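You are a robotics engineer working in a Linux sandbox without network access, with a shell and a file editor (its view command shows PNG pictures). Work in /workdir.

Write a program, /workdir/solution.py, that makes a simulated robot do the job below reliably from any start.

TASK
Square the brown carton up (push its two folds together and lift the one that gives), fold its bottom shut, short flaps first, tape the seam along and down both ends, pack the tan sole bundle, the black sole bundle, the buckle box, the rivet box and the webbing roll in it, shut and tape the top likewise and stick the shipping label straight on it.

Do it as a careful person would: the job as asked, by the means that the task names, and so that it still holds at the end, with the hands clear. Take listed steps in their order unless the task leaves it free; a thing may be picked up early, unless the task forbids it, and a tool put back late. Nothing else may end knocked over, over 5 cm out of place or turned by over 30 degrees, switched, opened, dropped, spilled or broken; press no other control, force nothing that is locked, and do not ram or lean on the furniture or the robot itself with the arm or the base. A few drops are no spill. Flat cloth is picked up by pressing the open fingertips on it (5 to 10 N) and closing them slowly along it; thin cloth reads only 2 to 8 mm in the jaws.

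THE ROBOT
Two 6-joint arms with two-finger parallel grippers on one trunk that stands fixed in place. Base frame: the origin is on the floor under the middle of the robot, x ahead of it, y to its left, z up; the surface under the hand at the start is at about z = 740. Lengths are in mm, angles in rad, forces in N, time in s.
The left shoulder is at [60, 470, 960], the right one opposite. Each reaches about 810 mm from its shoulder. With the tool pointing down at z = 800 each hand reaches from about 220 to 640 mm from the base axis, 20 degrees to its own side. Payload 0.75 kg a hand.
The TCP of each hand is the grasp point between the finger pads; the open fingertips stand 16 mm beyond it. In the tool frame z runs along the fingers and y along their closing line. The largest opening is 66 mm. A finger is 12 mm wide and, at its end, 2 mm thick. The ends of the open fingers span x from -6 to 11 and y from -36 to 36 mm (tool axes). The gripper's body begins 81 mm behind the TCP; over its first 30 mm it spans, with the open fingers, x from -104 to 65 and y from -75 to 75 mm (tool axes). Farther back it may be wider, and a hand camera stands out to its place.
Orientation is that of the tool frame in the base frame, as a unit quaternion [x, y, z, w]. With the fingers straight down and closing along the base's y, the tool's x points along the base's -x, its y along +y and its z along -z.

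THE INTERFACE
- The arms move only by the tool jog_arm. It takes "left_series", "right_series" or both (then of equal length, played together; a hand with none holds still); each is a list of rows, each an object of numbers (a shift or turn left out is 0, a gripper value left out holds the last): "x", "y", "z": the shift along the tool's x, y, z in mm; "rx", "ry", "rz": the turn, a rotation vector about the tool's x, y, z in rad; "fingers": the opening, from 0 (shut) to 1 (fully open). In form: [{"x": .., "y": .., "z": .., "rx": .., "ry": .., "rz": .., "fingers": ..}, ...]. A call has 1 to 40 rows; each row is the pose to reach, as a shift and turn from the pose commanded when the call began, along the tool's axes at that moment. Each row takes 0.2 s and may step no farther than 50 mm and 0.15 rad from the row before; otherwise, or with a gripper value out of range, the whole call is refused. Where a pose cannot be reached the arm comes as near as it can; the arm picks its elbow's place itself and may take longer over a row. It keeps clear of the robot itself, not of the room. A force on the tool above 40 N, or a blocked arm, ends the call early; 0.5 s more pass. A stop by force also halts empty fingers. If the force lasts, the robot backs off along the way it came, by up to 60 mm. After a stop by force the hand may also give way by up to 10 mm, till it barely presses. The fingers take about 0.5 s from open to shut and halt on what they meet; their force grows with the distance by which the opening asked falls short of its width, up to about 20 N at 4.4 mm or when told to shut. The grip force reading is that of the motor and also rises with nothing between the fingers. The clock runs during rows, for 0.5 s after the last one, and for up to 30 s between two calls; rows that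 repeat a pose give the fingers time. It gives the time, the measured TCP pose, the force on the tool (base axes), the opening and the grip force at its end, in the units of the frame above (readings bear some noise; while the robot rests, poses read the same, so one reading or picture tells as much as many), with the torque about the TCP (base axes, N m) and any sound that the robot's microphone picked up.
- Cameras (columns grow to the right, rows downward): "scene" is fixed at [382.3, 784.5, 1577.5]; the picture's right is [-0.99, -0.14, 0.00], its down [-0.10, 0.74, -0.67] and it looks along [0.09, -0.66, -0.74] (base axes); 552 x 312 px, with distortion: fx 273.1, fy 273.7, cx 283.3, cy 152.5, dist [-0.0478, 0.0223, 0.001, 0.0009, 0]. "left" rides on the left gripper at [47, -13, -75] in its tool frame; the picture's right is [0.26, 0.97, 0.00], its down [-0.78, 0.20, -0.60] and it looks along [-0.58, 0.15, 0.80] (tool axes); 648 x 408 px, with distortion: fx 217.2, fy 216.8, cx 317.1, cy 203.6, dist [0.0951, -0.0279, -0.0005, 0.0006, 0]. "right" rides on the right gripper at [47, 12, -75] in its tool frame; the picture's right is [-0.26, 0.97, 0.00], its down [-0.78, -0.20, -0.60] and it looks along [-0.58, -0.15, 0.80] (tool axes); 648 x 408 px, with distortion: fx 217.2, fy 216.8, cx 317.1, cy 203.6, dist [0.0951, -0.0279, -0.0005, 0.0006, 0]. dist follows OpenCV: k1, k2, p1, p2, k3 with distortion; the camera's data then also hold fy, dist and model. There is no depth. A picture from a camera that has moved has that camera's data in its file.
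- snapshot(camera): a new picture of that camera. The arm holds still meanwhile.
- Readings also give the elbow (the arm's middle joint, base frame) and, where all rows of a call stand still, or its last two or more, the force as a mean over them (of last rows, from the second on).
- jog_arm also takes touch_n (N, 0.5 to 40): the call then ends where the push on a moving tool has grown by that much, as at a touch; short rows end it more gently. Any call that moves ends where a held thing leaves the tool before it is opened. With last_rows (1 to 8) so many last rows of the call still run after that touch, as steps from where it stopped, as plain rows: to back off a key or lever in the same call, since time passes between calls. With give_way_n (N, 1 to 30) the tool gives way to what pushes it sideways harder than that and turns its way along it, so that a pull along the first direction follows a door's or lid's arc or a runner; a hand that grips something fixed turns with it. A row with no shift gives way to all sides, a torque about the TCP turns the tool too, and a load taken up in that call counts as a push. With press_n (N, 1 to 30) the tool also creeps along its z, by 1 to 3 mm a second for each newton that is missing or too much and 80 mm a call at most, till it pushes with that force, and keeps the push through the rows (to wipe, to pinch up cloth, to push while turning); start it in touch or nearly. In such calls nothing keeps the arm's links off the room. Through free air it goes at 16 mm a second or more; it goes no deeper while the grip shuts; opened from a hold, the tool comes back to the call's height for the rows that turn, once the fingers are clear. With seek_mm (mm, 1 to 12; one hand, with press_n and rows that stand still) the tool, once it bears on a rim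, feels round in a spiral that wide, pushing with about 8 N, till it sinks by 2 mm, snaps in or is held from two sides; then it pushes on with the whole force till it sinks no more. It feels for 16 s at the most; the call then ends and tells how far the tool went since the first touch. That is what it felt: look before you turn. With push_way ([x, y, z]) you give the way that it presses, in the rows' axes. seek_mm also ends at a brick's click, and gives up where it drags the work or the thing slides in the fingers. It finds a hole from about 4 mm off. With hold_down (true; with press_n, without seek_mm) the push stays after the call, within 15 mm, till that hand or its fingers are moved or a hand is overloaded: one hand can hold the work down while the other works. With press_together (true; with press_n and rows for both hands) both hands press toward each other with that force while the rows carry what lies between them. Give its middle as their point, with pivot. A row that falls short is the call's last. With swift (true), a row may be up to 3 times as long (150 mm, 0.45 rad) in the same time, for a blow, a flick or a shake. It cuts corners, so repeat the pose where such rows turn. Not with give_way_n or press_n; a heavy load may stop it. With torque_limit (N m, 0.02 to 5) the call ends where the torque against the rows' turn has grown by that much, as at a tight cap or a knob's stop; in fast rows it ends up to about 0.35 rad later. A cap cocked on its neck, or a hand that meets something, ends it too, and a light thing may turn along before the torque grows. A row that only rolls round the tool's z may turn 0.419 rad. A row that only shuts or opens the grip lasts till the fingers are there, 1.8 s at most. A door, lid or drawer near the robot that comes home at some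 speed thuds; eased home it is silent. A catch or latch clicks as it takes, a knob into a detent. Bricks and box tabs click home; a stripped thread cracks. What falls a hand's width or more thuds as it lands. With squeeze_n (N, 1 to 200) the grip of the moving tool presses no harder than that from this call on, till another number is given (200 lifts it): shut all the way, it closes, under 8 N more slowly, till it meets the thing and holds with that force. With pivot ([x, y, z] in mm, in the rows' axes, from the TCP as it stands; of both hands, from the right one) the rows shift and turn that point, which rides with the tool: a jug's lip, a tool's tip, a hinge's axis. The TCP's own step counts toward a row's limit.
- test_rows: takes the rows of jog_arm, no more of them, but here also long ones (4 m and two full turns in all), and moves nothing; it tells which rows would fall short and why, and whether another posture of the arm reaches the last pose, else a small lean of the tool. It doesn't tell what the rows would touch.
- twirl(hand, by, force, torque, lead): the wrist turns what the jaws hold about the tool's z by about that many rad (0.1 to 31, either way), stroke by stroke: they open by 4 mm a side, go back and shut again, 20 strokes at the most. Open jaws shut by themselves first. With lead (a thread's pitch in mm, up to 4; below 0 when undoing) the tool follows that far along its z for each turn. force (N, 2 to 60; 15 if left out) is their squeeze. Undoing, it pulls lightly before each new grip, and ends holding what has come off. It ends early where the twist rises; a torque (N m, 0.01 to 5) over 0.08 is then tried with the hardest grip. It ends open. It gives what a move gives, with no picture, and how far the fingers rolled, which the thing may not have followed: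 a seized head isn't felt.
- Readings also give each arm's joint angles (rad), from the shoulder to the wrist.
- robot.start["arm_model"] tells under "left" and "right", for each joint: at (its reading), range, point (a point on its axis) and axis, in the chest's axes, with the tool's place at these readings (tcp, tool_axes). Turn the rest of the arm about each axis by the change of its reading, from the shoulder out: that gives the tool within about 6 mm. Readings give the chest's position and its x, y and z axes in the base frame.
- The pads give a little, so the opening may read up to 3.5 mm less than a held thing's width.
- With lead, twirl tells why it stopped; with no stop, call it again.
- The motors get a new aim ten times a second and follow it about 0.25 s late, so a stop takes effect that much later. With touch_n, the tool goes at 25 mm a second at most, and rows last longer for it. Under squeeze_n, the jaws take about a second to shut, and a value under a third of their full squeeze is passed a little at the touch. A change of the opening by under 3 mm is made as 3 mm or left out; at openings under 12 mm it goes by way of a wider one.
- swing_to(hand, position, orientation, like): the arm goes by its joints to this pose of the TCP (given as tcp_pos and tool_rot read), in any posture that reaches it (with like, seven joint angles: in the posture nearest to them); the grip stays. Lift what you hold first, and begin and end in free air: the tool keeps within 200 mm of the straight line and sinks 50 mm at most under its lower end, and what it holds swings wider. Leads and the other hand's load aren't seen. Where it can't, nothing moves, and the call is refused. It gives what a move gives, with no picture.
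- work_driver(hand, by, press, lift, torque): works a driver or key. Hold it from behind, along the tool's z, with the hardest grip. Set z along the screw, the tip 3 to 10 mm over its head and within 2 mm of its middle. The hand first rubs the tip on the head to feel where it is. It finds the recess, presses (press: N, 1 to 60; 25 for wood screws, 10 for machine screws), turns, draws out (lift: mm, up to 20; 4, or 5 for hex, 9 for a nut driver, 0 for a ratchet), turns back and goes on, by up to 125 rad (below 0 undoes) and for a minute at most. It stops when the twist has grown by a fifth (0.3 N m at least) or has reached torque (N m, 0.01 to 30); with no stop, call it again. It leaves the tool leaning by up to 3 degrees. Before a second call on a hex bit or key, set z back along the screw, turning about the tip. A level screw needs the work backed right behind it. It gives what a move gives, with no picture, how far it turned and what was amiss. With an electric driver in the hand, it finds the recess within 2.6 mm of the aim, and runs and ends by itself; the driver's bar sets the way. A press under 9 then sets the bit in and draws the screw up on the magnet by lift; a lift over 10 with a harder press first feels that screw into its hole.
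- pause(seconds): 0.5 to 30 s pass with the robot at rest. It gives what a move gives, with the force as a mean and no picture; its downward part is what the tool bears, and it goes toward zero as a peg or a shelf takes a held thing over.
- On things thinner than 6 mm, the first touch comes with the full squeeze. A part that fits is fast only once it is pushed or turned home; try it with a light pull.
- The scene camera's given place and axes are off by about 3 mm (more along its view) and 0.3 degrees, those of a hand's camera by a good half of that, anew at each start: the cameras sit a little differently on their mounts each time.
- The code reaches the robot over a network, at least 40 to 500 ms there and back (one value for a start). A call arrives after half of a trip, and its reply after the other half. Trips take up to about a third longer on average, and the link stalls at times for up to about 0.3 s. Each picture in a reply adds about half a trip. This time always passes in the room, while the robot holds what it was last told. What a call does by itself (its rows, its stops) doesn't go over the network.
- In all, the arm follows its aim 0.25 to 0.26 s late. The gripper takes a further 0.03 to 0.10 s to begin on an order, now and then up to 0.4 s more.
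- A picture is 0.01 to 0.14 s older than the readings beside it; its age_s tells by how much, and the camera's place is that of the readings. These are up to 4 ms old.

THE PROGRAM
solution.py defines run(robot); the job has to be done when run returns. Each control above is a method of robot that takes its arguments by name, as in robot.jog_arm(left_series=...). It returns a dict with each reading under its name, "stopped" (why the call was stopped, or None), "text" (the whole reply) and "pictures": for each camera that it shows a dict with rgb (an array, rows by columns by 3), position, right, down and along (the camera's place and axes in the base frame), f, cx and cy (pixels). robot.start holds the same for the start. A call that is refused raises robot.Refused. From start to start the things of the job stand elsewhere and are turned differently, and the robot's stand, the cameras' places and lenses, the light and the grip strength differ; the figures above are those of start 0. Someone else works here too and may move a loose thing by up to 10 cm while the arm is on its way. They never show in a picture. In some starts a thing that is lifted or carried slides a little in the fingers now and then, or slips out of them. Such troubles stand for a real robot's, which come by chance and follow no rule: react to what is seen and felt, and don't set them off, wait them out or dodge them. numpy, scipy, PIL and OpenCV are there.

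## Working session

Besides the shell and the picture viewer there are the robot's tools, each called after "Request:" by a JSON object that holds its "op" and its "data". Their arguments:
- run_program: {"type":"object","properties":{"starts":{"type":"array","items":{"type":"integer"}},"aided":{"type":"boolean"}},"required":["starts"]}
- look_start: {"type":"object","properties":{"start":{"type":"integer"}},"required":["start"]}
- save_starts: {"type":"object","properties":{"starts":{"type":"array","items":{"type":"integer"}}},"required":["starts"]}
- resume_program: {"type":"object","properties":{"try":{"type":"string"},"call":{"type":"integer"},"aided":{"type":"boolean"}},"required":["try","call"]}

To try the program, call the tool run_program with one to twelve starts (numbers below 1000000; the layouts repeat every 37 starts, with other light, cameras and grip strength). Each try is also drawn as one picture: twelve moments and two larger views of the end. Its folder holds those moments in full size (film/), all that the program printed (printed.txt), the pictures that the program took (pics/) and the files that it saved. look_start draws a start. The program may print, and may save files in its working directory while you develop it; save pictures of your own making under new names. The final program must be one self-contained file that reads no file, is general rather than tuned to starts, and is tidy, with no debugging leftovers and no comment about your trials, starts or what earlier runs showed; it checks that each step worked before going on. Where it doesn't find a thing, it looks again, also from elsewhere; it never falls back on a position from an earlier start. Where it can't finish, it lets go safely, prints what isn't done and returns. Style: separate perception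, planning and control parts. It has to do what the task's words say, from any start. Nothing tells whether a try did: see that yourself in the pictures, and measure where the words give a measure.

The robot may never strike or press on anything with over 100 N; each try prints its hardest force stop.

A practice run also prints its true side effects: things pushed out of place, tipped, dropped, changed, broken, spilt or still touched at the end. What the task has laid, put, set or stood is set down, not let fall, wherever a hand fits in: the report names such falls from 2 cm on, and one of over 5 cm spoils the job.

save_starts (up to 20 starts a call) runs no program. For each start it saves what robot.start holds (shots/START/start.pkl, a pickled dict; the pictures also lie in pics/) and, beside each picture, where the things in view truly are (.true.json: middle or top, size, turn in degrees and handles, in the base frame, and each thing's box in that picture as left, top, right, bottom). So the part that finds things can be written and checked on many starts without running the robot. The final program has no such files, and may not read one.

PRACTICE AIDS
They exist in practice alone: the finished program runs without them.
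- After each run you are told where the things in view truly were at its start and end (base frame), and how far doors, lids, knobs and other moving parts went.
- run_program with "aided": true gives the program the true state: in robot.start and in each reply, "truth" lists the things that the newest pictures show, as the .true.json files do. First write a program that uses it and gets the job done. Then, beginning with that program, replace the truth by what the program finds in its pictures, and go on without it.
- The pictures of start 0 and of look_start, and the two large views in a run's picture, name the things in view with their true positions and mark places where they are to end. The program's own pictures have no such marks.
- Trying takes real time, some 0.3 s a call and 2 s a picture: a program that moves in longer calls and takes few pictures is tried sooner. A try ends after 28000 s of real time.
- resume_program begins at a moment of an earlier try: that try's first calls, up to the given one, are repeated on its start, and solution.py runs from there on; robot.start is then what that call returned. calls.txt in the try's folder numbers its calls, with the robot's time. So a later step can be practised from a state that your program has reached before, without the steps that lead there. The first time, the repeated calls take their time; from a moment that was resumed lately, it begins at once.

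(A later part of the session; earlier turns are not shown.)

```bash
cd /workdir && cat src/job.py
```

```text
def touch_down(rig, sides, depth):
    """Lower the hands until they rest on something; returns the fingertip heights there."""
    start = {s: rig.arms[s].goal for s in sides}
    found, gone = {}, 0.0
    while len(found) < len(sides) and gone < depth:
        gone += 3.0
        rig.move(**{s: shift(z=-gone) @ start[s] for s in sides if s not in found}, speed=20)
        for s in sides:
            if s not in found and rig.arms[s].lag[2] > 3.0:
                found[s] = tip_of(rig.arms[s].pose)[2]
    return found


SURVEY = [(400, 110, 950, 20, -90, -30), (500, 110, 890, 20, -30, -30), (400, 110, 890, 0, -120, 90),
          (350, 230, 890, 40, 0, 0), (500, 350, 950, 40, -30, 120), (350, 350, 890, 40, -150, 30), (380, 400, 1060, 0, 0, 0)]


def leaning(side, x, y, z, tilt=0.0, towards=0.0, yaw=0.0):
    """A pose of the left hand, or its mirror image for the right one; at yaw 0 the camera is on the robot's side."""
    s = SIDE[side]
    return tool((x, s * y, z), (sin(tilt) * cos(towards), s * sin(tilt) * sin(towards), -cos(tilt)), (-cos(yaw), -s * sin(yaw), 0))


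def survey(rig):
    views = [rig.eyes.view(camera, picture) for camera, picture in rig.robot.start['pictures'].items()]
    for left, right in zip((6, 0, 1, 2, 3, 4, 5), (6, 3, 4, 5, 0, 1, 2)):
        rig.move(leaning('left', *SURVEY[left]), leaning('right', *SURVEY[right]), free=True, fingers=66)
        views += [rig.look(camera) for camera in ('left', 'right', 'scene')[:3 if left in (6, 2) else 2]]
    offsets, boards, edge, flat, tally = rig.eyes.calibrate(views)
    for side, arm in rig.arms.items():
        arm.correct(offsets[side])
    return boards, edge, flat, tally


def open_tube(rig, C, slide):
    """Push the two folds together and lift the right one until the tube is open."""
    left, right = rig.arms['left'], rig.arms['right']

    def span():
        return np.linalg.norm(place(left.pose, (0, 33, TIP)) - place(right.pose, (0, -33, TIP)))

    def follow(shears, forces, speed, rows=2):
        for shear, force in zip(shears, forces):
            L, R, way = opening_stage(C, shear, heights, slide)
            if rig.move(L, R, speed=speed, rows=rows, push={'left': -force * way * (1, 1, 0), 'right': force * way}):
                raise Trouble('the carton blocks the hands')

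    for heights in ((2, 8.5), (1.5, 10), (1, 7), (3, 8.5)):
        ready, near = (opening_stage(C, 2, heights, slide, back_off)[:2] for back_off in (13, 5))
        rig.move(*[[shift(z=h) @ T for h in (90, 16)] for T in ready], fingers=66, free=True)
        rig.rehearse({side: shift(z=3) @ T for side, T in zip(SIDE, ready)}, dict(zip(SIDE, near)))
        rig.move(*opening_stage(C, 2, heights, slide)[:2], speed=12)
        follow((2,), (8,), 10, rows=5)
        flat = span()
        if abs(flat - LENGTH - WIDTH) < 8:
            follow((4, 6, 10, 13, 16, 23, 30), (12, 16, 18, 18, 17, 16, 15), 40)
            print('span', flat, span(), ang())
            if flat - 25 < span() < flat - 3:
                break
            follow((16, 10, 2), (12, 10, 4), 40)
        rig.move(*[[T, shift(z=30) @ T] for T in near], speed=40, push={'left': (0, 0, 0), 'right': (0, 0, 0)})
    else:
        raise Trouble('neither fold gives')
    follow((45, 60, 72, 82), (15, 14, 12, 10), 60)
    print('max', ang())
    return heights


def make_way(rig, side, T, without=()):
    """Take a hand away if it is near where the other one is to go."""
    if gap(np.concatenate([hand_points(T, 66), hand_points(T @ shift(z=-55), 66)]), rig.arms[side].boxes()) < 30:
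        rig.travel(side, home(side), without=without)


def approach(rig, poses, widths, without=()):
    """Bring both hands, one after the other, to poses in free air."""
    for side in SIDE:
        make_way(rig, side, poses[OTHER[side]], without)
    for side, T in poses.items():
        rig.travel(side, T, widths[side], without)
    rig.settle(*poses)


def turn_over(rig, goal, force=8.0):
    """Take the carton between the hands by two opposite corners, roll it half a turn and stand it on its taped bottom."""
    carton = rig.bench.carton
    start = carton.rim @ shift(z=-63) @ rz(DIAGONAL)
    end = level(goal.x, goal.y, goal.yaw - DIAGONAL, TABLE_Z + 63 + CARD / 2)
    high = [level(*A[:2, 3], heading(A), 935) for A in (start, end)]
    stages = [(start, 0), (high[0], 0)] + [(between(*high, k ** 2 / 36, 0), 30 * k) for k in range(1, 7)] + [(end, 180)]
    body = [place(inv(start), plate) for plate in carton.solids()]

    def pose(stage, option, off=0.0):
        (A, roll), (side, way, camera, tilts, swivel) = stage, option
        return A @ rx(way * roll) @ straddle(side, carton.shear, np.interp(roll, (0, 180), tilts), camera, swivel, off)

    def both(stages, off=0.0):
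        return {side: [pose(stage, hands[side], off) for stage in stages] for side in SIDE}

    def pushes(stage):
        return {side: -SIDE[side] * force * stage[0][:3, 0] + vec(0, 0, 0.6) for side in SIDE}

    shares = [{side: [(side, way, camera, tilts, swivel) for swivel in (0, -8, 8) for camera in (1, -1)
                      for tilts in ((25, -35), (15, -40), (35, -40), (35, -30))] for side in SIDE} for way in (1, -1)]
    obstacles = [rig.bench.obstacles('carton') + [place(A @ rx(roll), plate) for plate in body] * (roll % 180 == 0)
                 for A, roll in stages]
    hands = choose_both(shares, lambda option: [pose(stage, option, 18) for stage in stages], obstacles,
                        dict.fromkeys(SIDE, 66), what='turn the carton over')
    print(hands)
    approach(rig, {side: pose(stages[0], hands[side], 30) for side in SIDE}, dict.fromkeys(SIDE, 66))
    rig.move(**both(stages[:1]), speed=40)
    rig.move(**both(stages[:1]), push=pushes(stages[0])); show('left','right')
    for k in (1,3,5,7):
        rig.move(**both(stages[max(1,k-1):k+1]), speed=100, push=pushes(stages[k])); show('left','right'); rig.look('scene'); C=tcarton(); print(place(C,tube_middle(90)).round(),(C[:3,0]*57).round())
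    rig.move(**both([(shift(z=12) @ end, 180)]), speed=80); rig.look('scene'); C=tcarton(); print(place(C,tube_middle(90)).round(),(C[:3,0]*57).round())
    rig.move(**both([(shift(z=-2) @ end, 180)]), speed=25); show('left','right')
    rig.move(**both(stages[-1:], 30), speed=60, push=dict.fromkeys(SIDE, (0, 0, 0)))
    rig.bench.carton = goal


def bend(rig, names, angles, rest, force, alongs=(0,), width=0.0):
    """Push two opposite flaps, one with each hand, to some angles in turn; they are expected to come to rest at `rest`."""
    carton = rig.bench.carton
    strokes = list(zip([carton.flaps] + [dict.fromkeys(names, angle) for angle in angles], angles))

    def stroke(start, end, shares):
        way = np.sign(end - start[names[0]])
        return [(carton.changed({name: start[name] + k * (end - start[name]) for name in names}), way) for k in shares]

    def pose(stage, option, off=0.0):
        (bent, way), (name, along, pointing) = stage, option
        return pressing(bent, name, bent.flaps[name], pointing, way, along, off=off, width=width)

    def both(stages, off=0.0):
        return {side: [pose(stage, hands[side], off)[0] for stage in stages] for side in SIDE}

    checked = [stage for start, end in strokes for stage in stroke(start, end, (0, 0.5, 1))]
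    shares = [{side: [(name, along, T) for T in (astride() if width else pointings((15, 30, 45)))] for side, name in zip(SIDE, order)}
              for along in alongs for order in (names, names[::-1])]
    hands = choose_both(shares, lambda option: [pose(stage, option, 14)[0] for stage in checked],
                        [rig.bench.obstacles('carton') + bent.solids() for bent, _ in checked],
                        dict.fromkeys(SIDE, width), what='bend the flaps')
    approach(rig, {side: pose(checked[0], hands[side], 14)[0] for side in SIDE}, dict.fromkeys(SIDE, width))
    for start, end in strokes:
        stages = stroke(start, end, np.linspace(0, 1, 5))
        rig.move(**both(stages[:1]), speed=40, push=dict.fromkeys(SIDE, (0, 0, 0)))
        rig.move(**both(stages[1:]), speed=60, push={side: force * pose(stages[-1], hands[side])[1] for side in SIDE})
        rig.robot.pause(seconds=2.5); rig.look('scene'); MOCK or pb('held')
    back = [(bent, stages[0][1]) for bent, _ in stroke(dict.fromkeys(names, end), rest, (0.5, 1))]
    rig.move(**both(back, 10), speed=90, push=dict.fromkeys(SIDE, (0, 0, 0)))
    rig.bench.carton = carton.changed(dict.fromkeys(names, rest))


def pack(rig, name):
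    """Take one of the goods with the right hand and set it down in its place in the carton."""
    bench, arm = rig.bench, rig.arms['right']
    length, width, height = GOODS[name]
    for _ in range(3):
        grip, take, way = packing(bench, name)
        rig.travel('right', shift(z=90) @ take, 66); rig.settle('right'); rig.look('right')
        rig.move(right=shift(z=40) @ take, speed=100, free=True); rig.robot.pause(seconds=1); rig.look('right')
        was, bench.goods[name] = bench.goods[name], tgood(name)
        if np.linalg.norm((was - bench.goods[name])[:3, 3]) < 3: break
    rig.move(right=take, speed=60, free=True)
    rig.grip(12, right=0)
    arm.carry([goods_box(name, inv(grip))], 1.5, place(inv(grip), (0, 0, height / 2)))
    del bench.goods[name]
    rig.move(right=shift(z=50) @ take, speed=80, free=True); show('right')
    rig.travel('right', way[0]); rig.settle('right'); rig.look('right')
    rig.move(right=way[1:3], speed=100, free=True)
    rig.move(right=way[3], speed=30)
    arm.carry()
    rig.grip(right=min(66, arm.width + 14))
    bench.goods[name] = slot(bench.carton, name)
    rig.move(right=[way[3] @ shift(z=-25), way[0]], free=True); rig.look('right')
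    if not MOCK: print((inv(bench.goods[name])@tgood(name)[:,3])[:3], wrap(spy.truth[name]['yaw']-bench.carton.yaw,180), spy.truth[name].get('tilt'))


LONG_FLAP = {'left': 'back', 'right': 'front'}


def pinch(rig, side, T, without=(), opening=30.0):
    """Go to a flap and shut the fingers on it."""
    rig.travel(side, T @ shift(z=-55), opening, without)
    rig.settle(side)
    rig.go(side, T, speed=80, free=True)
    rig.grip(**{side: 0})
    if not (MOCK or 1.2 < rig.arms[side].width < 6):
        raise Trouble(f'the {side} hand has missed the flap')


def release(rig, *sides, opening=18.0):
    """Open the fingers and draw them back."""
    rig.grip(**dict.fromkeys(sides, opening))
    rig.move(**{side: rig.arms[side].goal @ shift(z=-50) for side in sides}, speed=100, push=dict.fromkeys(sides, (0, 0, 0)))


def fold_short_flap(rig, name):
    """Bend a short flap well in while the other hand steadies the open tube by its front flap."""
    bench, carton, holder = rig.bench, rig.bench.carton, OTHER[name]
    grip = choose(holder, [on_flap(carton, 'front', G) for G in flap_grips(carton, 'front', holder, 60, 50, (35, 50))],
                  lambda T: [T @ shift(z=-55), T], bench.obstacles('front'), 30, what='hold the front flap')
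    near = towards_end(carton, name, 'front')
    arc = [(carton.flaps[name], 55)] + [(angle, np.interp(angle, (25, 90), (55, 32)))
                                        for angle in (15, 30, 50, 70, 90, 110, 128) if angle > min(carton.flaps[name], 80)]

    def pose(option, angle, along, off=0.0):
        tilt, roll = option
        pointing = rx(roll) @ ry(SIDE[name] * tilt) @ tool((0, 0, 0), (0, 0, -1), (0, -1, 0))
        return pressing(carton, name, angle, pointing, 1, near * along, 52, off)

    pointing = choose(name, [(tilt, roll) for tilt in (15, 30, 45) for roll in (18, 12)],
                      lambda option: [pose(option, *stage)[0] for stage in arc],
                      bench.obstacles(name) + hand_boxes(grip, 0), 0, what='fold its short flap')
    print(pointing)
    make_way(rig, name, grip)
    pinch(rig, holder, grip)
    rig.travel(name, pose(pointing, *arc[0], 20)[0], 0)
    rig.settle(name)
    rig.go(name, [pose(pointing, *stage)[0] for stage in arc[:-3]], speed=60)
    rig.go(name, [pose(pointing, *stage)[0] for stage in arc[-3:]], speed=60, push={name: 10 * pose(pointing, *arc[-1])[1]})
    rig.robot.pause(seconds=2.5); show('left', 'right'); rig.look('scene'); MOCK or pb('held')
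    rig.go(name, [pose(pointing, *stage)[0] for stage in ((105, 32), (80, 32), (50, 32))], speed=90, push={name: (0, 0, 0)})
    release(rig, holder)
    bench.carton = carton.changed({name: 73.0}, shear=88.0)


def fold_long_flaps(rig, goal):
    """Hold the short flaps down, fold the long ones over them, and take the carton to where it is to be taped."""
    bench, carton = rig.bench, rig.bench.carton
    way = [carried(carton, goal, share) for share in (0, 1 / 3, 2 / 3, 1)]

    def held(side, grip):
        name = LONG_FLAP[side]
        return ([on_flap(carton, name, grip) @ shift(z=-55)] + [on_flap(carton, name, grip, angle) for angle in (None, 35, 70)]
                + [on_flap(stage, name, grip, 62) for stage in way[1:]] + [on_flap(goal, name, grip, 45) @ shift(z=-50)])

    grips = {side: choose(side, flap_grips(carton, name, side, 76, 46, (55, 45, 65)), lambda grip: held(side, grip),
                          bench.obstacles('carton'), 30, what='fold its long flap') for side, name in LONG_FLAP.items()}

    def rolled(side, angle, stage=carton, lift=0.0):
        return shift(z=lift) @ on_flap(stage, LONG_FLAP[side], grips[side], angle)

    holder = 'left' if carton.y > 0 else 'right'
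    helper = OTHER[holder]
    boxes = (bench.obstacles('left', 'right') + carton.changed({LONG_FLAP[helper]: 45}).solids(('left', 'right'))
             + hand_boxes(rolled(helper, 45), 0))
    option = choose(holder, [(SIDE[helper] * across, tilt, camera) for tilt in (0, 7, 14, 21) for across in (12, 0, 24, -12, -24)
                             for camera in (1, -1)],
                    lambda option: [wedge(carton, *option, height) for height in (-12, 40, 70)], boxes, 56,
                    what='hold the short flaps down')
    print('wedge', holder, option)
    make_way(rig, holder, rolled(helper, None))
    pinch(rig, helper, rolled(helper, None))
    rig.travel(holder, wedge(carton, *option, 60), 56)
    rig.go(holder, wedge(carton, *option, 32), free=True)
    rig.settle(holder)
    rig.go(holder, wedge(carton, *option, -18), speed=40); show(holder); rig.look('scene'); MOCK or pb('wedge')
    rig.go(helper, [rolled(helper, angle) for angle in (15, 30, 45)], speed=60); rig.look('scene'); MOCK or pb('45')
    rig.go(holder, wedge(carton, *option, 85), speed=100, fingers=40)
    rig.go(helper, [rolled(helper, angle) for angle in (57, 70)], speed=60)
    bench.carton = carton.changed({LONG_FLAP[helper]: 70, 'left': 88, 'right': 88}); rig.look('scene'); MOCK or pb('70')
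    pinch(rig, holder, rolled(holder, None))
    rig.go(holder, [rolled(holder, angle) for angle in (15, 30, 45, 57, 70)], speed=60)
    rig.robot.pause(seconds=2); rig.look('scene'); MOCK or pb('both')
    bear = dict.fromkeys(SIDE, (0, 0, 0.5 if carton.legs else 3.0))
    rig.move(**{side: [rolled(side, 62), rolled(side, 62, lift=10)] for side in SIDE}, speed=40, push=bear)
    rig.move(**{side: [rolled(side, 62, stage, 10) for stage in way[1:]] for side in SIDE}, speed=100); show('left','right'); rig.look('scene'); MOCK or pb('carried')
    rig.move(**{side: [rolled(side, angle, goal) for angle in (62, 48)] for side in SIDE}, speed=40,
             push=dict.fromkeys(SIDE, (0, 0, 0)))
    release(rig, *SIDE)
    bench.carton = goal.changed({'front': 39, 'back': 39, 'left': 85, 'right': 85})


def take_gun(rig):
    bench, arm = rig.bench, rig.arms['left']
    T = bench.gun @ GUN_GRIP
    rig.travel('left', shift(z=110) @ T, 46); rig.look('left')
    rig.go('left', shift(z=50) @ T, free=True)
    rig.settle('left'); rig.look('left')
    rig.go('left', T, speed=60, free=True)
    rig.grip(left=0); show('left')
    held = inv(GUN_GRIP)
    arm.carry(gun_boxes(held), 4.0, place(held, (-130, 45, 0)), held[:3, 3])
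    bench.gun = None
    rig.go('left', shift(z=45) @ T, speed=50); rig.look('left')


def return_gun(rig, U):
    arm, T = rig.arms['left'], U @ GUN_GRIP
    rig.travel('left', shift(z=45) @ T)
    rig.settle('left')
    rig.go('left', shift(z=8) @ T, speed=50, free=True)
    rig.go('left', shift(z=-3) @ T, speed=20)
    arm.carry()
    rig.go('left', T, rows=2)
    rig.grip(left=46)
    rig.go('left', shift(z=50) @ T, speed=80); rig.look('left'); print(spy.now.get('red tape gun'))
    rig.bench.gun = U


class Taping:
    """Runs the gun up the right end, along the seam and down the left end while the right hand holds the carton."""

    WALL, TOP, WEIGHT = LENGTH / 2 + CARD + ROLLER, ROLLER + 2.5, 16.0

    def __init__(self, rig):
        self.rig, self.bench, self.grip = rig, rig.bench, GUN_GRIP

    @property
    def rim(self):
        return self.bench.carton.rim

    def at(self, along, height, lean):
        return self.rim @ gun_at(along, height, lean) @ self.grip

    def moved(self, T, *way):
        return shift(*self.rim[:3, :3] @ way) @ T

    def roll(self, stations, speed, forward=0.0, up=0.0):
        """Take the roller through (along, height, lean) with a push; returns what was heard."""
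        self.rig.go('left', [self.at(*station) for station in stations], speed=speed,
                    push={'left': self.rim[:3, :3] @ (forward, 0, up)})
        MOCK or pg(self.bench.carton)
        return self.rig.reply['text']

    def hold(self, T):
        self.rig.go('right', self.moved(T, 0, 0, 12), speed=40)
        self.rig.go('right', T, speed=30)
        self.rig.go('right', T, push={'right': (0, 0, -self.WEIGHT)})

    def lift(self, *way):
        T = self.rig.arms['right'].goal
        self.rig.go('right', self.moved(T, 0, 0, 8), speed=40, push={'right': (0, 0, 0)})
        self.rig.go('right', self.moved(T, *way))

    def prepare(self):
        rig, bench = self.rig, self.bench
        ahead = self.rim @ shift(70, 0, 5) @ rz(42) @ tool((0, 0, 0), (sin(42), 0, -cos(42)), (1, 0, 0))
        rig.travel('right', self.moved(ahead, 0, 0, 70), 66)
        rig.settle('right'); rig.look('right')
        self.hold(ahead)
        bench.carton = bench.carton.changed(dict.fromkeys(bench.carton.flaps, 90.0))
        rig.look('right'); see('held'); show('right')
        rig.travel('left', self.at(-150, -42, 0))
        rig.go('left', self.at(-138, -42, 0), speed=40, free=True)
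        rig.settle('left'); rig.look('left'); see('wall'); MOCK or pg(bench.carton)

    def up(self):
        self.roll([(-self.WALL, -42, 0)], 20)
        self.roll([(-self.WALL, -42, 0)], 20, 9)
        self.roll([(-self.WALL, -20, 0)], 30, 9, 2)
        self.roll([(-self.WALL, 2, 0)], 30, 6, 2)
        self.roll([(-121, 12, 2), (-112, 17, 4)], 25, 2)
        self.roll([(-104, 15, 5)], 25, 0, -9)
        self.roll([(-70, self.TOP, 5)], 30, 0, -10); see('top')

    def along(self):
        beside = self.rim @ tool((-20, -62, 3), (sin(25), sin(35), -cos(42)), (1, 0, 0))
        passing = [box for along in (-75, -20, 40) for box in gun_boxes(self.rim @ gun_at(along, 14, 8))]
        beside = choose('right', [beside @ rz(turn) for turn in (0, 180, 90, -90)], lambda T: [T],
                        self.bench.obstacles() + passing, 0, 20)
        self.lift(10, -120, 25)
        self.rig.travel('right', self.moved(beside, 0, -30, 50), 0)
        self.hold(beside); see('beside')
        self.roll([(0, self.TOP, 10), (90, self.TOP, 35)], 50, 0, -9)
        self.roll([(108, self.TOP, 60)], 30, 0, -8)

    def down(self):
        self.roll([(120, 11, 74)], 25, 0, -5)
        self.roll([(131, 6, 77), (131, -12, 77)], 30)
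        self.roll([(self.WALL, -12, 77)], 20)
        self.roll([(self.WALL, -12, 77)], 20, -10, -2)
        self.roll([(self.WALL, -44, 77)], 15, -10, -2); see('down')

    def cut(self):
        self.roll([(self.WALL, -42, 50)], 40, -3)
        for lean in (42, 36, 30, 24):
            if 'snap' in self.roll([(self.WALL + 0.4 * (44 - lean), -42, lean)], 25, -3):
                break
        self.rig.go('left', self.moved(self.rig.arms['left'].goal, 25, 0, 0), speed=40, push={'left': (0, 0, 0)})
        self.lift(0, -30, 50); see('cut')
```

```bash
cd /workdir && sed -n 1,400p src/percept.py
```

```text
# ======================================================================
# Perception: box models fitted to outlines in the pictures
# ======================================================================

TABLE_Z = 740.0
TABLE_COLOUR = vec(134, 172, 139)
CELL = 5.0
GRID = np.dstack(np.meshgrid(np.arange(100, 900, CELL), np.arange(-760, 760, CELL), indexing='ij'))
WORK_AREA = (np.abs(GRID[..., 0] - 490) < 240) & (np.abs(GRID[..., 1]) < 620)
CUBE = np.array([[x, y, z] for x in (0, 1) for y in (0, 1) for z in (0, 1)], float)
CUBE_EDGES = [(a, b) for a in range(8) for b in range(a) if np.abs(CUBE[a] - CUBE[b]).sum() == 1]


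def block(T, low, high):
    """The eight corners of a box that spans from low to high in the frame T."""
    return place(T, np.asarray(low) + CUBE * (np.asarray(high) - np.asarray(low)))


def disc(T, radius):
    """Points round a circle in the xy plane of the frame T."""
    angles = np.arange(0, 360, 18)
    return place(T, radius * np.column_stack([cos(angles), sin(angles), 0 * angles]))


def edges_of(solids):
    """The edges of some boxes and discs, as pairs of indices into their joined corners."""
    firsts = np.cumsum([0] + [len(solid) for solid in solids])
    return np.array([(first + a, first + b) for first, solid in zip(firsts, solids)
                     for a, b in (CUBE_EDGES if len(solid) == 8 else zip(range(len(solid)), np.roll(range(len(solid)), 1)))])


def thinned(points, cell):
    return points[np.unique(np.round(points / cell), axis=0, return_index=True)[1]]


def ramp(value, low, high):
    return np.clip((value - low) / (high - low), 0, 1)


def finger_solids(T, width):
    """The two fingers of a gripper at the tool pose T."""
    solids = []
    for sign in (1, -1):
        section = [(-6, 11, 0, 2, TIP), (-16, 22, 0, 24, -42), (-16, 30, 0, 28, -62), (-16, 30, 0, 28, -72)]
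        solids.append(place(T, [(x, sign * (width / 2 + y), z)
                                for x0, x1, y0, y1, z in section for x in (x0, x1) for y in (y0, y1)]))
    return solids


def hand_solids(T, width):
    """Fingers, rail, both cameras and motor housing."""
    return finger_solids(T, width) + [block(T, (-25, -76, -112), (25, 76, -80)), block(T, (25, -35, -125), (66, 35, -72)),
                                      block(T, (-105, -30, -152), (-25, 30, -92)), block(T, (-32, -38, -205), (32, 38, -112))]


def limb_solids(side, q):
    upper, fore, wrist, _ = chain(side, q)
    return [block(upper, (-75, -50, -60), (45, 50, UPPER_ARM + 35)), block(fore, (-32, -48, -35), (32, 48, FOREARM + 30)),
            block(shift(*shoulder(side)), (-100, -100, -130), (100, 100, 0))]


class View:
    """A picture, its camera, and how strongly each pixel shows each colour."""

    def __init__(self, picture, balance=None):
        self.pose = frame(np.column_stack([picture[k] for k in ('right', 'down', 'along')]), picture['position'])
        self.lens = np.array([[picture['f'], 0, picture['cx']], [0, picture['fy'], picture['cy']], [0, 0, 1]])
        self.dist = np.array(picture['dist'], float)
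        self.rgb = picture['rgb'].astype(np.float32)
        self.shape = self.rgb.shape[:2]
        self.hidden = np.zeros(self.shape, np.uint8)
        self.balance = self.table_balance() if balance is None else balance
        self.rgb *= self.balance.astype(np.float32)
        soft = np.log(cv2.GaussianBlur(self.rgb, (0, 0), 0.7) + 6)
        self.r, self.b, self.light = soft[..., 0] - soft[..., 1], soft[..., 2] - soft[..., 1], soft[..., 1]
        self.maps = {}

    def table_balance(self):
        """Channel gains that give the green table top its usual colour."""
        colours = self.from_above(self.rgb)[0][WORK_AREA]
        red, green, blue = colours.T
        table = (green > 1.1 * red) & (green > 1.08 * blue) & (green < 1.5 * red) & (green > 60)
        return TABLE_COLOUR / np.median(colours[table], axis=0) if table.sum() > 200 else np.ones(3)

    def colour(self, name):
        if name not in self.maps:
            self.maps[name] = COLOURS[name](self.r, self.b, self.light).astype(np.float32)
        return self.maps[name]

    def project(self, points, pose=None):
        """Pixels of points, and which of them lie within the lens's field."""
        local = place(inv(self.pose if pose is None else pose), points)
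        x, y = (local[:, :2] / np.maximum(local[:, 2:], 1.0)).T
        radius = np.hypot(x, y)
        ahead = (local[:, 2] > 5) & (radius < 1.85)
        r2 = np.minimum(radius, 1.85) ** 2
        k1, k2, p1, p2, k3 = self.dist
        gain = 1 + r2 * (k1 + r2 * (k2 + r2 * k3))
        u = x * gain + ahead * (2 * p1 * x * y + p2 * (r2 + 2 * x * x))
        v = y * gain + ahead * (p1 * (r2 + 2 * y * y) + 2 * p2 * x * y)
        return np.column_stack([u, v]) * self.lens.diagonal()[:2] + self.lens[:2, 2], ahead

    def rays(self, pixels):
        flat = cv2.undistortPointsIter(np.array(pixels, float).reshape(-1, 1, 2), self.lens, self.dist, None, None,
                                       (cv2.TERM_CRITERIA_COUNT, 25, 0))[:, 0]
        return np.column_stack([flat, np.ones(len(flat))]) @ self.pose[:3, :3].T

    def at_height(self, pixels, z):
        rays = self.rays(pixels)
        return self.pose[:3, 3] + rays * ((z - self.pose[2, 3]) / np.minimum(rays[:, 2], -1e-3))[:, None]

    def sample(self, image, pixels, outside=0):
        """Interpolated image values at a two-dimensional array of pixels."""
        pixels = np.clip(pixels, -50, 2000).astype(np.float32)
        return cv2.remap(image, pixels[..., 0], pixels[..., 1], cv2.INTER_LINEAR, borderValue=outside)

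    def from_above(self, image, z=TABLE_Z, grid=GRID):
        """An image resampled on a level grid, and where that grid is seen."""
        pixels, ahead = self.project(np.dstack([grid, np.full(grid.shape[:2], z)]).reshape(-1, 3))
        pixels = np.where(ahead[:, None], pixels, -50).reshape(grid.shape)
        return self.sample(image, pixels), self.sample(self.hidden, pixels, 1) == 0

    def paint(self, image, solid, value):
        """Fill the outline of a convex solid."""
        pairs = CUBE_EDGES if len(solid) == 8 else [(a, b) for a in range(len(solid)) for b in range(a)]
        a, b = solid[np.array(pairs).T]
        points = (a + (b - a) * np.linspace(0, 1, 7)[:, None, None]).reshape(-1, 3)
        points = points[place(inv(self.pose), points)[:, 2] > 5]
        if len(points) > 2:
            pixels = np.clip(self.project(points)[0], -3000, 3000)
            cv2.fillConvexPoly(image, cv2.convexHull(np.round(pixels * 8).astype(np.int32)), value, shift=3)

    def hide(self, solids, margin=3):
        mask = np.zeros(self.shape, np.uint8)
        for solid in solids:
            self.paint(mask, solid, 1)
        self.hidden |= cv2.dilate(mask, np.ones((2 * margin + 1,) * 2, np.uint8))

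    def outline(self, solids, spacing=7.0):
        """Points on the joint outline of some boxes and discs, as weights of their corners, with outward normals."""
        corners, ends = np.concatenate(solids), edges_of(solids)
        pixels = np.clip(self.project(corners)[0], -200, 900)
        counts = np.clip(np.linalg.norm(pixels[ends[:, 0]] - pixels[ends[:, 1]], axis=1) / spacing + 0.6, 0, 40).astype(int)
        pairs = np.repeat(ends, counts, axis=0)
        if not len(pairs):
            return pairs, np.zeros(0), np.zeros((0, 2))
        share = np.concatenate([(np.arange(n) + 0.5) / n for n in counts if n])
        (here, ahead), (on, _) = (self.project(along_edges(corners, pairs, share + d)) for d in (0, 0.002))
        normal = (on - here)[:, ::-1] * [1, -1]
        normal /= np.linalg.norm(normal, axis=1, keepdims=True) + 1e-9
        covered = np.zeros(self.shape, np.uint8)
        for solid in solids:
            self.paint(covered, solid, 255)
        sides = self.sample(covered, here[:, None] + normal[:, None] * vec(-2, 2)[:, None]).astype(float)
        normal *= np.sign(sides[:, 0] - sides[:, 1])[:, None]
        keep = (ahead & (np.abs(sides[:, 0] - sides[:, 1]) > 200)
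                & (self.sample(self.hidden, here[:, None], 1)[:, 0] == 0))
        outermost = keep.copy()
        for k in np.flatnonzero(keep):
            gap = (here[keep] - here[k])
            outward = gap @ normal[k]
            beside = np.abs(gap @ (normal[k, ::-1] * [1, -1])) < spacing
            outermost[k] = not np.any(beside & (outward > 0.05) & (outward < 4) & (normal[keep] @ normal[k] > 0.99)
                                      & np.any(pairs[keep] != pairs[k], axis=1))
        return pairs[outermost], share[outermost], normal[outermost]

    def find_steps(self, colour, pixels, normal, reach):
        """Where the colour ends along each normal, and whether that step is clear."""
        side = max(3, min(int(reach) // 2, 8))
        steps = np.arange(-reach - side, reach + side + 1)
        line = pixels[:, None] + normal[:, None] * steps[:, None]
        seen = self.sample(self.hidden, line, 1) == 0
        level = np.cumsum(np.pad((self.sample(self.colour(colour), line) - 0.5) * seen, ((0, 0), (1, 0))), axis=1)
        cut = np.arange(side, len(steps) - side + 1)
        contrast = (2 * level[:, cut] - level[:, cut - side] - level[:, cut + side]) / side
        best = (contrast - 0.25 * ((steps[cut] - 0.5) / reach) ** 2).argmax(axis=1)
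        rough = pixels + normal * (steps[cut][best] - 0.5)[:, None]
        strip = self.sample(self.rgb, rough[:, None] + normal[:, None] * np.arange(-3, 3.1, 0.5)[:, None])
        inner, outer = strip[:, :2].mean(axis=1), strip[:, -2:].mean(axis=1)
        step = inner - outer
        mix = np.einsum('nkc,nc->nk', strip[:, 2:-2] - outer[:, None], step) / ((step ** 2).sum(axis=1)[:, None] + 1)
        fine = np.clip((np.clip(mix, -0.2, 1.2) - 0.5).sum(axis=1) * 0.5, -1.5, 1.5)
        return rough + normal * fine[:, None], contrast[np.arange(len(best)), best] > 0.6


COLOURS = {
    'card': lambda r, b, light: ramp(r - b, 0.16, 0.3) * ramp(r, -0.06, 0.03) * ramp(r, 0.55, 0.42),
    'board': lambda r, b, light: 1 - ramp(np.minimum(-r, -b), 0.04, 0.13),
    'table': lambda r, b, light: ramp(np.minimum(-r, -b), 0.04, 0.13),
    'red': lambda r, b, light: ramp(r, 0.26, 0.4) * ramp(r + b, 0.0, 0.15),
    'orange': lambda r, b, light: ramp(b, -0.42, -0.58) * ramp(r, 0.12, 0.22),
    'green': lambda r, b, light: ramp(r, -0.34, -0.44) * ramp(b, -0.1, -0.2),
    'yellow': lambda r, b, light: ramp(b, -0.4, -0.55) * ramp(r, 0.26, 0.18) * ramp(r, -0.25, -0.15),
    'blue': lambda r, b, light: ramp(b, 0.14, 0.28),
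    'white': lambda r, b, light: ramp(light, 4.95, 5.25) * ramp(np.abs(r) + np.abs(b), 0.22, 0.14),
}


def along_edges(corners, pairs, share):
    return corners[pairs[:, 0]] + (corners[pairs[:, 1]] - corners[pairs[:, 0]]) * share[:, None]


def fit(views, model, guess, spread, reaches, cameras=None):
    """Adjust parameters until the model's outlines lie on the colour steps in the views.

    `model(p)` lists (colour, boxes); `cameras(p)`, if given, lists the views' poses.  The parameters are
    expected within `spread` of zero.  Returns them and, for each view and part, how many outline points were looked at and how many agree."""
    p = np.array(guess, float)
    for reach in reaches:
        parts, marks = model(p), []
        for v, view in enumerate(views):
            view.pose = cameras(p)[v] if cameras else view.pose
            for k, (colour, solids) in enumerate(parts):
                pairs, share, normal = view.outline(solids)
                if len(pairs):
                    pixels = view.project(along_edges(np.concatenate(solids), pairs, share))[0]
                    found, clear = view.find_steps(colour, pixels, normal, reach)
                    marks.append((v, k, len(pairs), pairs[clear], share[clear], normal[clear], found[clear]))

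        def misses(p):
            corners = [np.concatenate(solids) for _, solids in model(p)]
            poses = cameras(p) if cameras else [None] * len(views)
            return [((views[v].project(along_edges(corners[k], pairs, share), poses[v])[0] - found) * normal).sum(axis=1)
                    for v, k, _, pairs, share, normal, found in marks] + [np.zeros(0)]

        for _ in range(2):
            miss = np.concatenate(misses(p))
            slopes = np.column_stack([(np.concatenate(misses(p + d)) - miss) * 100 for d in np.diag(spread) / 100])
            move, scale = np.zeros(len(p)), max(0.7, reach / 6)
            for _ in range(8):
                weight = 0.2 / (1 + ((miss + slopes @ move) / scale) ** 2) ** 2 / scale ** 2
                move = -np.linalg.solve(slopes.T @ (slopes * weight[:, None]) + np.eye(len(p)),
                                        slopes.T @ (weight * miss) + p / spread)
            p = p + move * spread
    tally = np.zeros((len(views), len(parts), 2))
    for (v, k, count, *_), miss in zip(marks, misses(p)):
        tally[v, k] = count, (np.abs(miss) < 2).sum()
    for v, view in enumerate(views):
        view.pose = cameras(p)[v] if cameras else view.pose
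    return p, tally


# The carton's frame: origin under the middle of its front wall's outside; x from the bottom to the top
# opening, y along that wall towards the fold it shares with the left wall, z into the tube.
CARD, LENGTH, WIDTH, HEIGHT, FLAP = 3.5, 220.0, 160.0, 101.0, 80.0
WALLS = ('front', 'left', 'back', 'right')


def wall_frames(shear):
    """For each wall a frame on the middle of its inner face (y along it, z into the tube) and its span."""
    side = vec(0, -WIDTH * cos(shear), WIDTH * sin(shear))
    return {'front': (shift(z=CARD), LENGTH),
            'left': (shift(*(side / 2 + vec(0, LENGTH / 2, CARD))) @ rx(180 - shear), WIDTH),
            'back': (shift(*(side + vec(0, 0, CARD))) @ rx(180), LENGTH),
            'right': (shift(*(side / 2 + vec(0, -LENGTH / 2, CARD))) @ rx(-shear), WIDTH)}


def carton_plates(shear, flaps=None):
    """Walls and flaps by name; shear is 90 for a square tube, a flap's angle is 90 when it is shut."""
    plates = {}
    for name, (T, span) in wall_frames(shear).items():
        half = HEIGHT / 2 - (CARD if span == WIDTH else 0)
        plates[name] = block(T, (-half, -span / 2, -CARD), (half, span / 2, 0))
        for end in ('bottom', 'top'):
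            hinge = crease(shear, end, name) @ ry((flaps or {}).get((end, name), 0.0))
            plates[end, name] = block(hinge, (-CARD / 2, 2 - span / 2, 0), (CARD / 2, span / 2 - 2, FLAP))
    return plates


def crease(shear, end, name):
    """A frame on the middle of a flap's crease: x towards the inside of the carton, z along the upright flap."""
    T, span = wall_frames(shear)[name]
    sign = -1 if end == 'bottom' else 1
    half = HEIGHT / 2 - (CARD if span == WIDTH else 0)
    return T @ shift(sign * half, 0, -CARD / 2) @ frame(np.column_stack([(0, 0, 1), (0, -sign, 0), (sign, 0, 0)]), 0)


def level(x, y, yaw, z=TABLE_Z):
    return shift(x, y, z) @ rz(yaw)


def evidence(views, colour, z=TABLE_Z, grid=GRID):
    """On a level grid: towards 1 where the views show the colour, towards -1 where not, 0 where unseen."""
    votes, count = np.zeros(grid.shape[:2]), np.zeros(grid.shape[:2])
    for view in views:
        value, seen = view.from_above(view.colour(colour), z, grid)
        votes += (2 * value - 1) * seen
        count += seen
    return (votes / (count + 0.3)).astype(np.float32)


def within(middle, size, grid=GRID):
    """The grid cells inside a rectangle."""
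    local = (grid - middle[:2]) @ rz(middle[2])[:2, :2]
    return np.all(np.abs(local) < np.asarray(size) / 2, axis=-1)


def best_rectangle(votes, size, allowed=True, rim=20.0, yaws=range(-90, 90, 4), grid=GRID):
    """The place (x, y, yaw) where a rectangle is best filled and its rim is not, and a score up to 1."""
    cell = grid[1, 0, 0] - grid[0, 0, 0]
    half = np.array(size) / 2
    span = np.ceil((np.linalg.norm(half) + rim) / cell)
    x, y = np.mgrid[-span:span + 1, -span:span + 1] * cell
    best = (-1.0, None)
    for yaw in yaws:
        beyond = np.maximum(np.abs(x * cos(yaw) + y * sin(yaw)) - half[0], np.abs(y * cos(yaw) - x * sin(yaw)) - half[1])
        inside, outside = beyond < 0, (beyond >= 0) & (beyond < rim)
        kernel = (inside / inside.sum() - outside / outside.sum()).astype(np.float32) / 2
        score = np.where(allowed, cv2.filter2D(votes, -1, kernel, borderType=cv2.BORDER_CONSTANT), -1)
        at = np.unravel_index(score.argmax(), score.shape)
        best = max(best, (float(score[at]), np.r_[grid[at], yaw]), key=lambda found: found[0])
    return best[1], best[0]


FLAT = carton_plates(2.0)
FLAT_SIZE = (HEIGHT + 2 * FLAP, LENGTH + WIDTH)
BOARD_SIZES = {'right': (300.0, 240.0), 'left': (340.0, 280.0)}


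def board_solid(side, T):
    half = np.array(BOARD_SIZES[side]) / 2
    return block(T, (*-half, 0), (*half, 9))


def slot_depth(views, T):
    """How dark the slots between the upper flaps are, if the flat carton's middle has this pose."""
    depths = []
    for sign in (1, -1):
        x, y = np.meshgrid(sign * np.arange(62, 120, 4.0), np.arange(16, 45, 1.0), indexing='ij')
        grid = place(T, np.dstack([x, y, 0 * x]))[..., :2]
        for view in views:
            light, seen = view.from_above(view.light, TABLE_Z + 12, grid)
            if seen.all():
                profile = light.mean(axis=0)
                depths.append(np.median(profile) - profile[8:-8].min())
    return np.mean(depths) if depths else 0.0


def right_way_round(views, T):
    """The pose of the flat carton's middle, turned so that the bottom flaps are towards its -x."""
    return max((T, T @ rz(180)), key=lambda way: slot_depth(views, way))


def search_flat(views):
    """The rough pose of the flat carton's middle."""
    middle, score = best_rectangle(evidence(views, 'card', TABLE_Z + 10), FLAT_SIZE, WORK_AREA)
    if score < 0.45:
        raise Trouble('the flat carton is not to be seen')
    return right_way_round(views, level(*middle))


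def search_table(views):
    """Rough poses of the flat carton, the boards to either side of it and the table's near edge."""
    flat, table = search_flat(views), evidence(views, 'table')
    table[within(np.r_[flat[:2, 3], heading(flat)], np.add(FLAT_SIZE, 16))] = 1
    found = {side: level(*best_rectangle(-table, size, WORK_AREA & (SIDE[side] * (GRID[..., 1] - flat[1, 3]) > 150))[0])
             for side, size in BOARD_SIZES.items()}
    rise = np.convolve(table[:, np.abs(GRID[0, :, 1]) < 550].mean(axis=1), vec(1, 1, 1, -1, -1, -1), 'same')
    return {**found, 'flat': flat, 'edge': level(GRID[5 + rise[5:60].argmax(), 0, 0], 0, 0)}


GOODS = {'tan sole bundle': (142, 54, 38), 'black sole bundle': (129, 49, 38), 'buckle box': (75, 48, 36),
         'rivet box': (60, 42, 32), 'webbing roll': (54, 54, 25)}
BOARD_Z, GUN_Z, LABEL_Z = 749.0, 778.0, 824.0
LABEL_SIZE = (114.0, 76.0)

# What marks each thing out: colour, middle, size on the table and height.  A sole's band lies towards its heel.
MARKS = {'buckle box': ('green', (0, 0), (75, 48), 36), 'rivet box': ('yellow', (0, 0), (60, 42), 32),
         'webbing roll': ('blue', (0, 0), (54, 54), 25), 'tan sole bundle': ('red', (-17, 0), (22, 47), 38),
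         'black sole bundle': ('white', (-15, 0), (22, 43), 38)}


def goods_box(name, T):
    """The box round one of the goods; its frame is under its middle, x along its length."""
    length, width, height = GOODS[name]
    return block(T, (-length / 2, -width / 2, 0), (length / 2, width / 2, height))


def gun_boxes(U):
    """The gun's frame: origin in the middle of its roller, x towards its nose, y towards the roll, z along the axles."""
    return [block(U, (-160, -10, -29), (-48, 113, 29)), block(U, (-48, -14, -29), (12, 28, 29)),
            block(U, (-296, 21, -17), (-160, 45, 17))]


def looks_of(name, T):
    """The coloured parts of a thing."""
    if name in BOARD_SIZES:
        return [('board', [board_solid(name, T)])]
    if name == 'flat':
        return [('board', [place(T @ shift(y=WIDTH / 2), plate) for plate in FLAT.values()])]
    if name == 'edge':
        return [('table', [block(T, (0, -500, -0.1), (12, 500, 0))])]
    if name == 'gun':
        return [('red', [disc(T @ shift(-107, 60, 25), 35.7)]), ('red', [block(T, (-293, 23, -16.5), (-166, 43, 16.5))])]
    if name == 'label':
        return [('white', [block(T, (*np.divide(LABEL_SIZE, -2), -0.1), (*np.divide(LABEL_SIZE, 2), 0))])]
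    colour, middle, (length, width), height = MARKS[name]
    if length == width:
```

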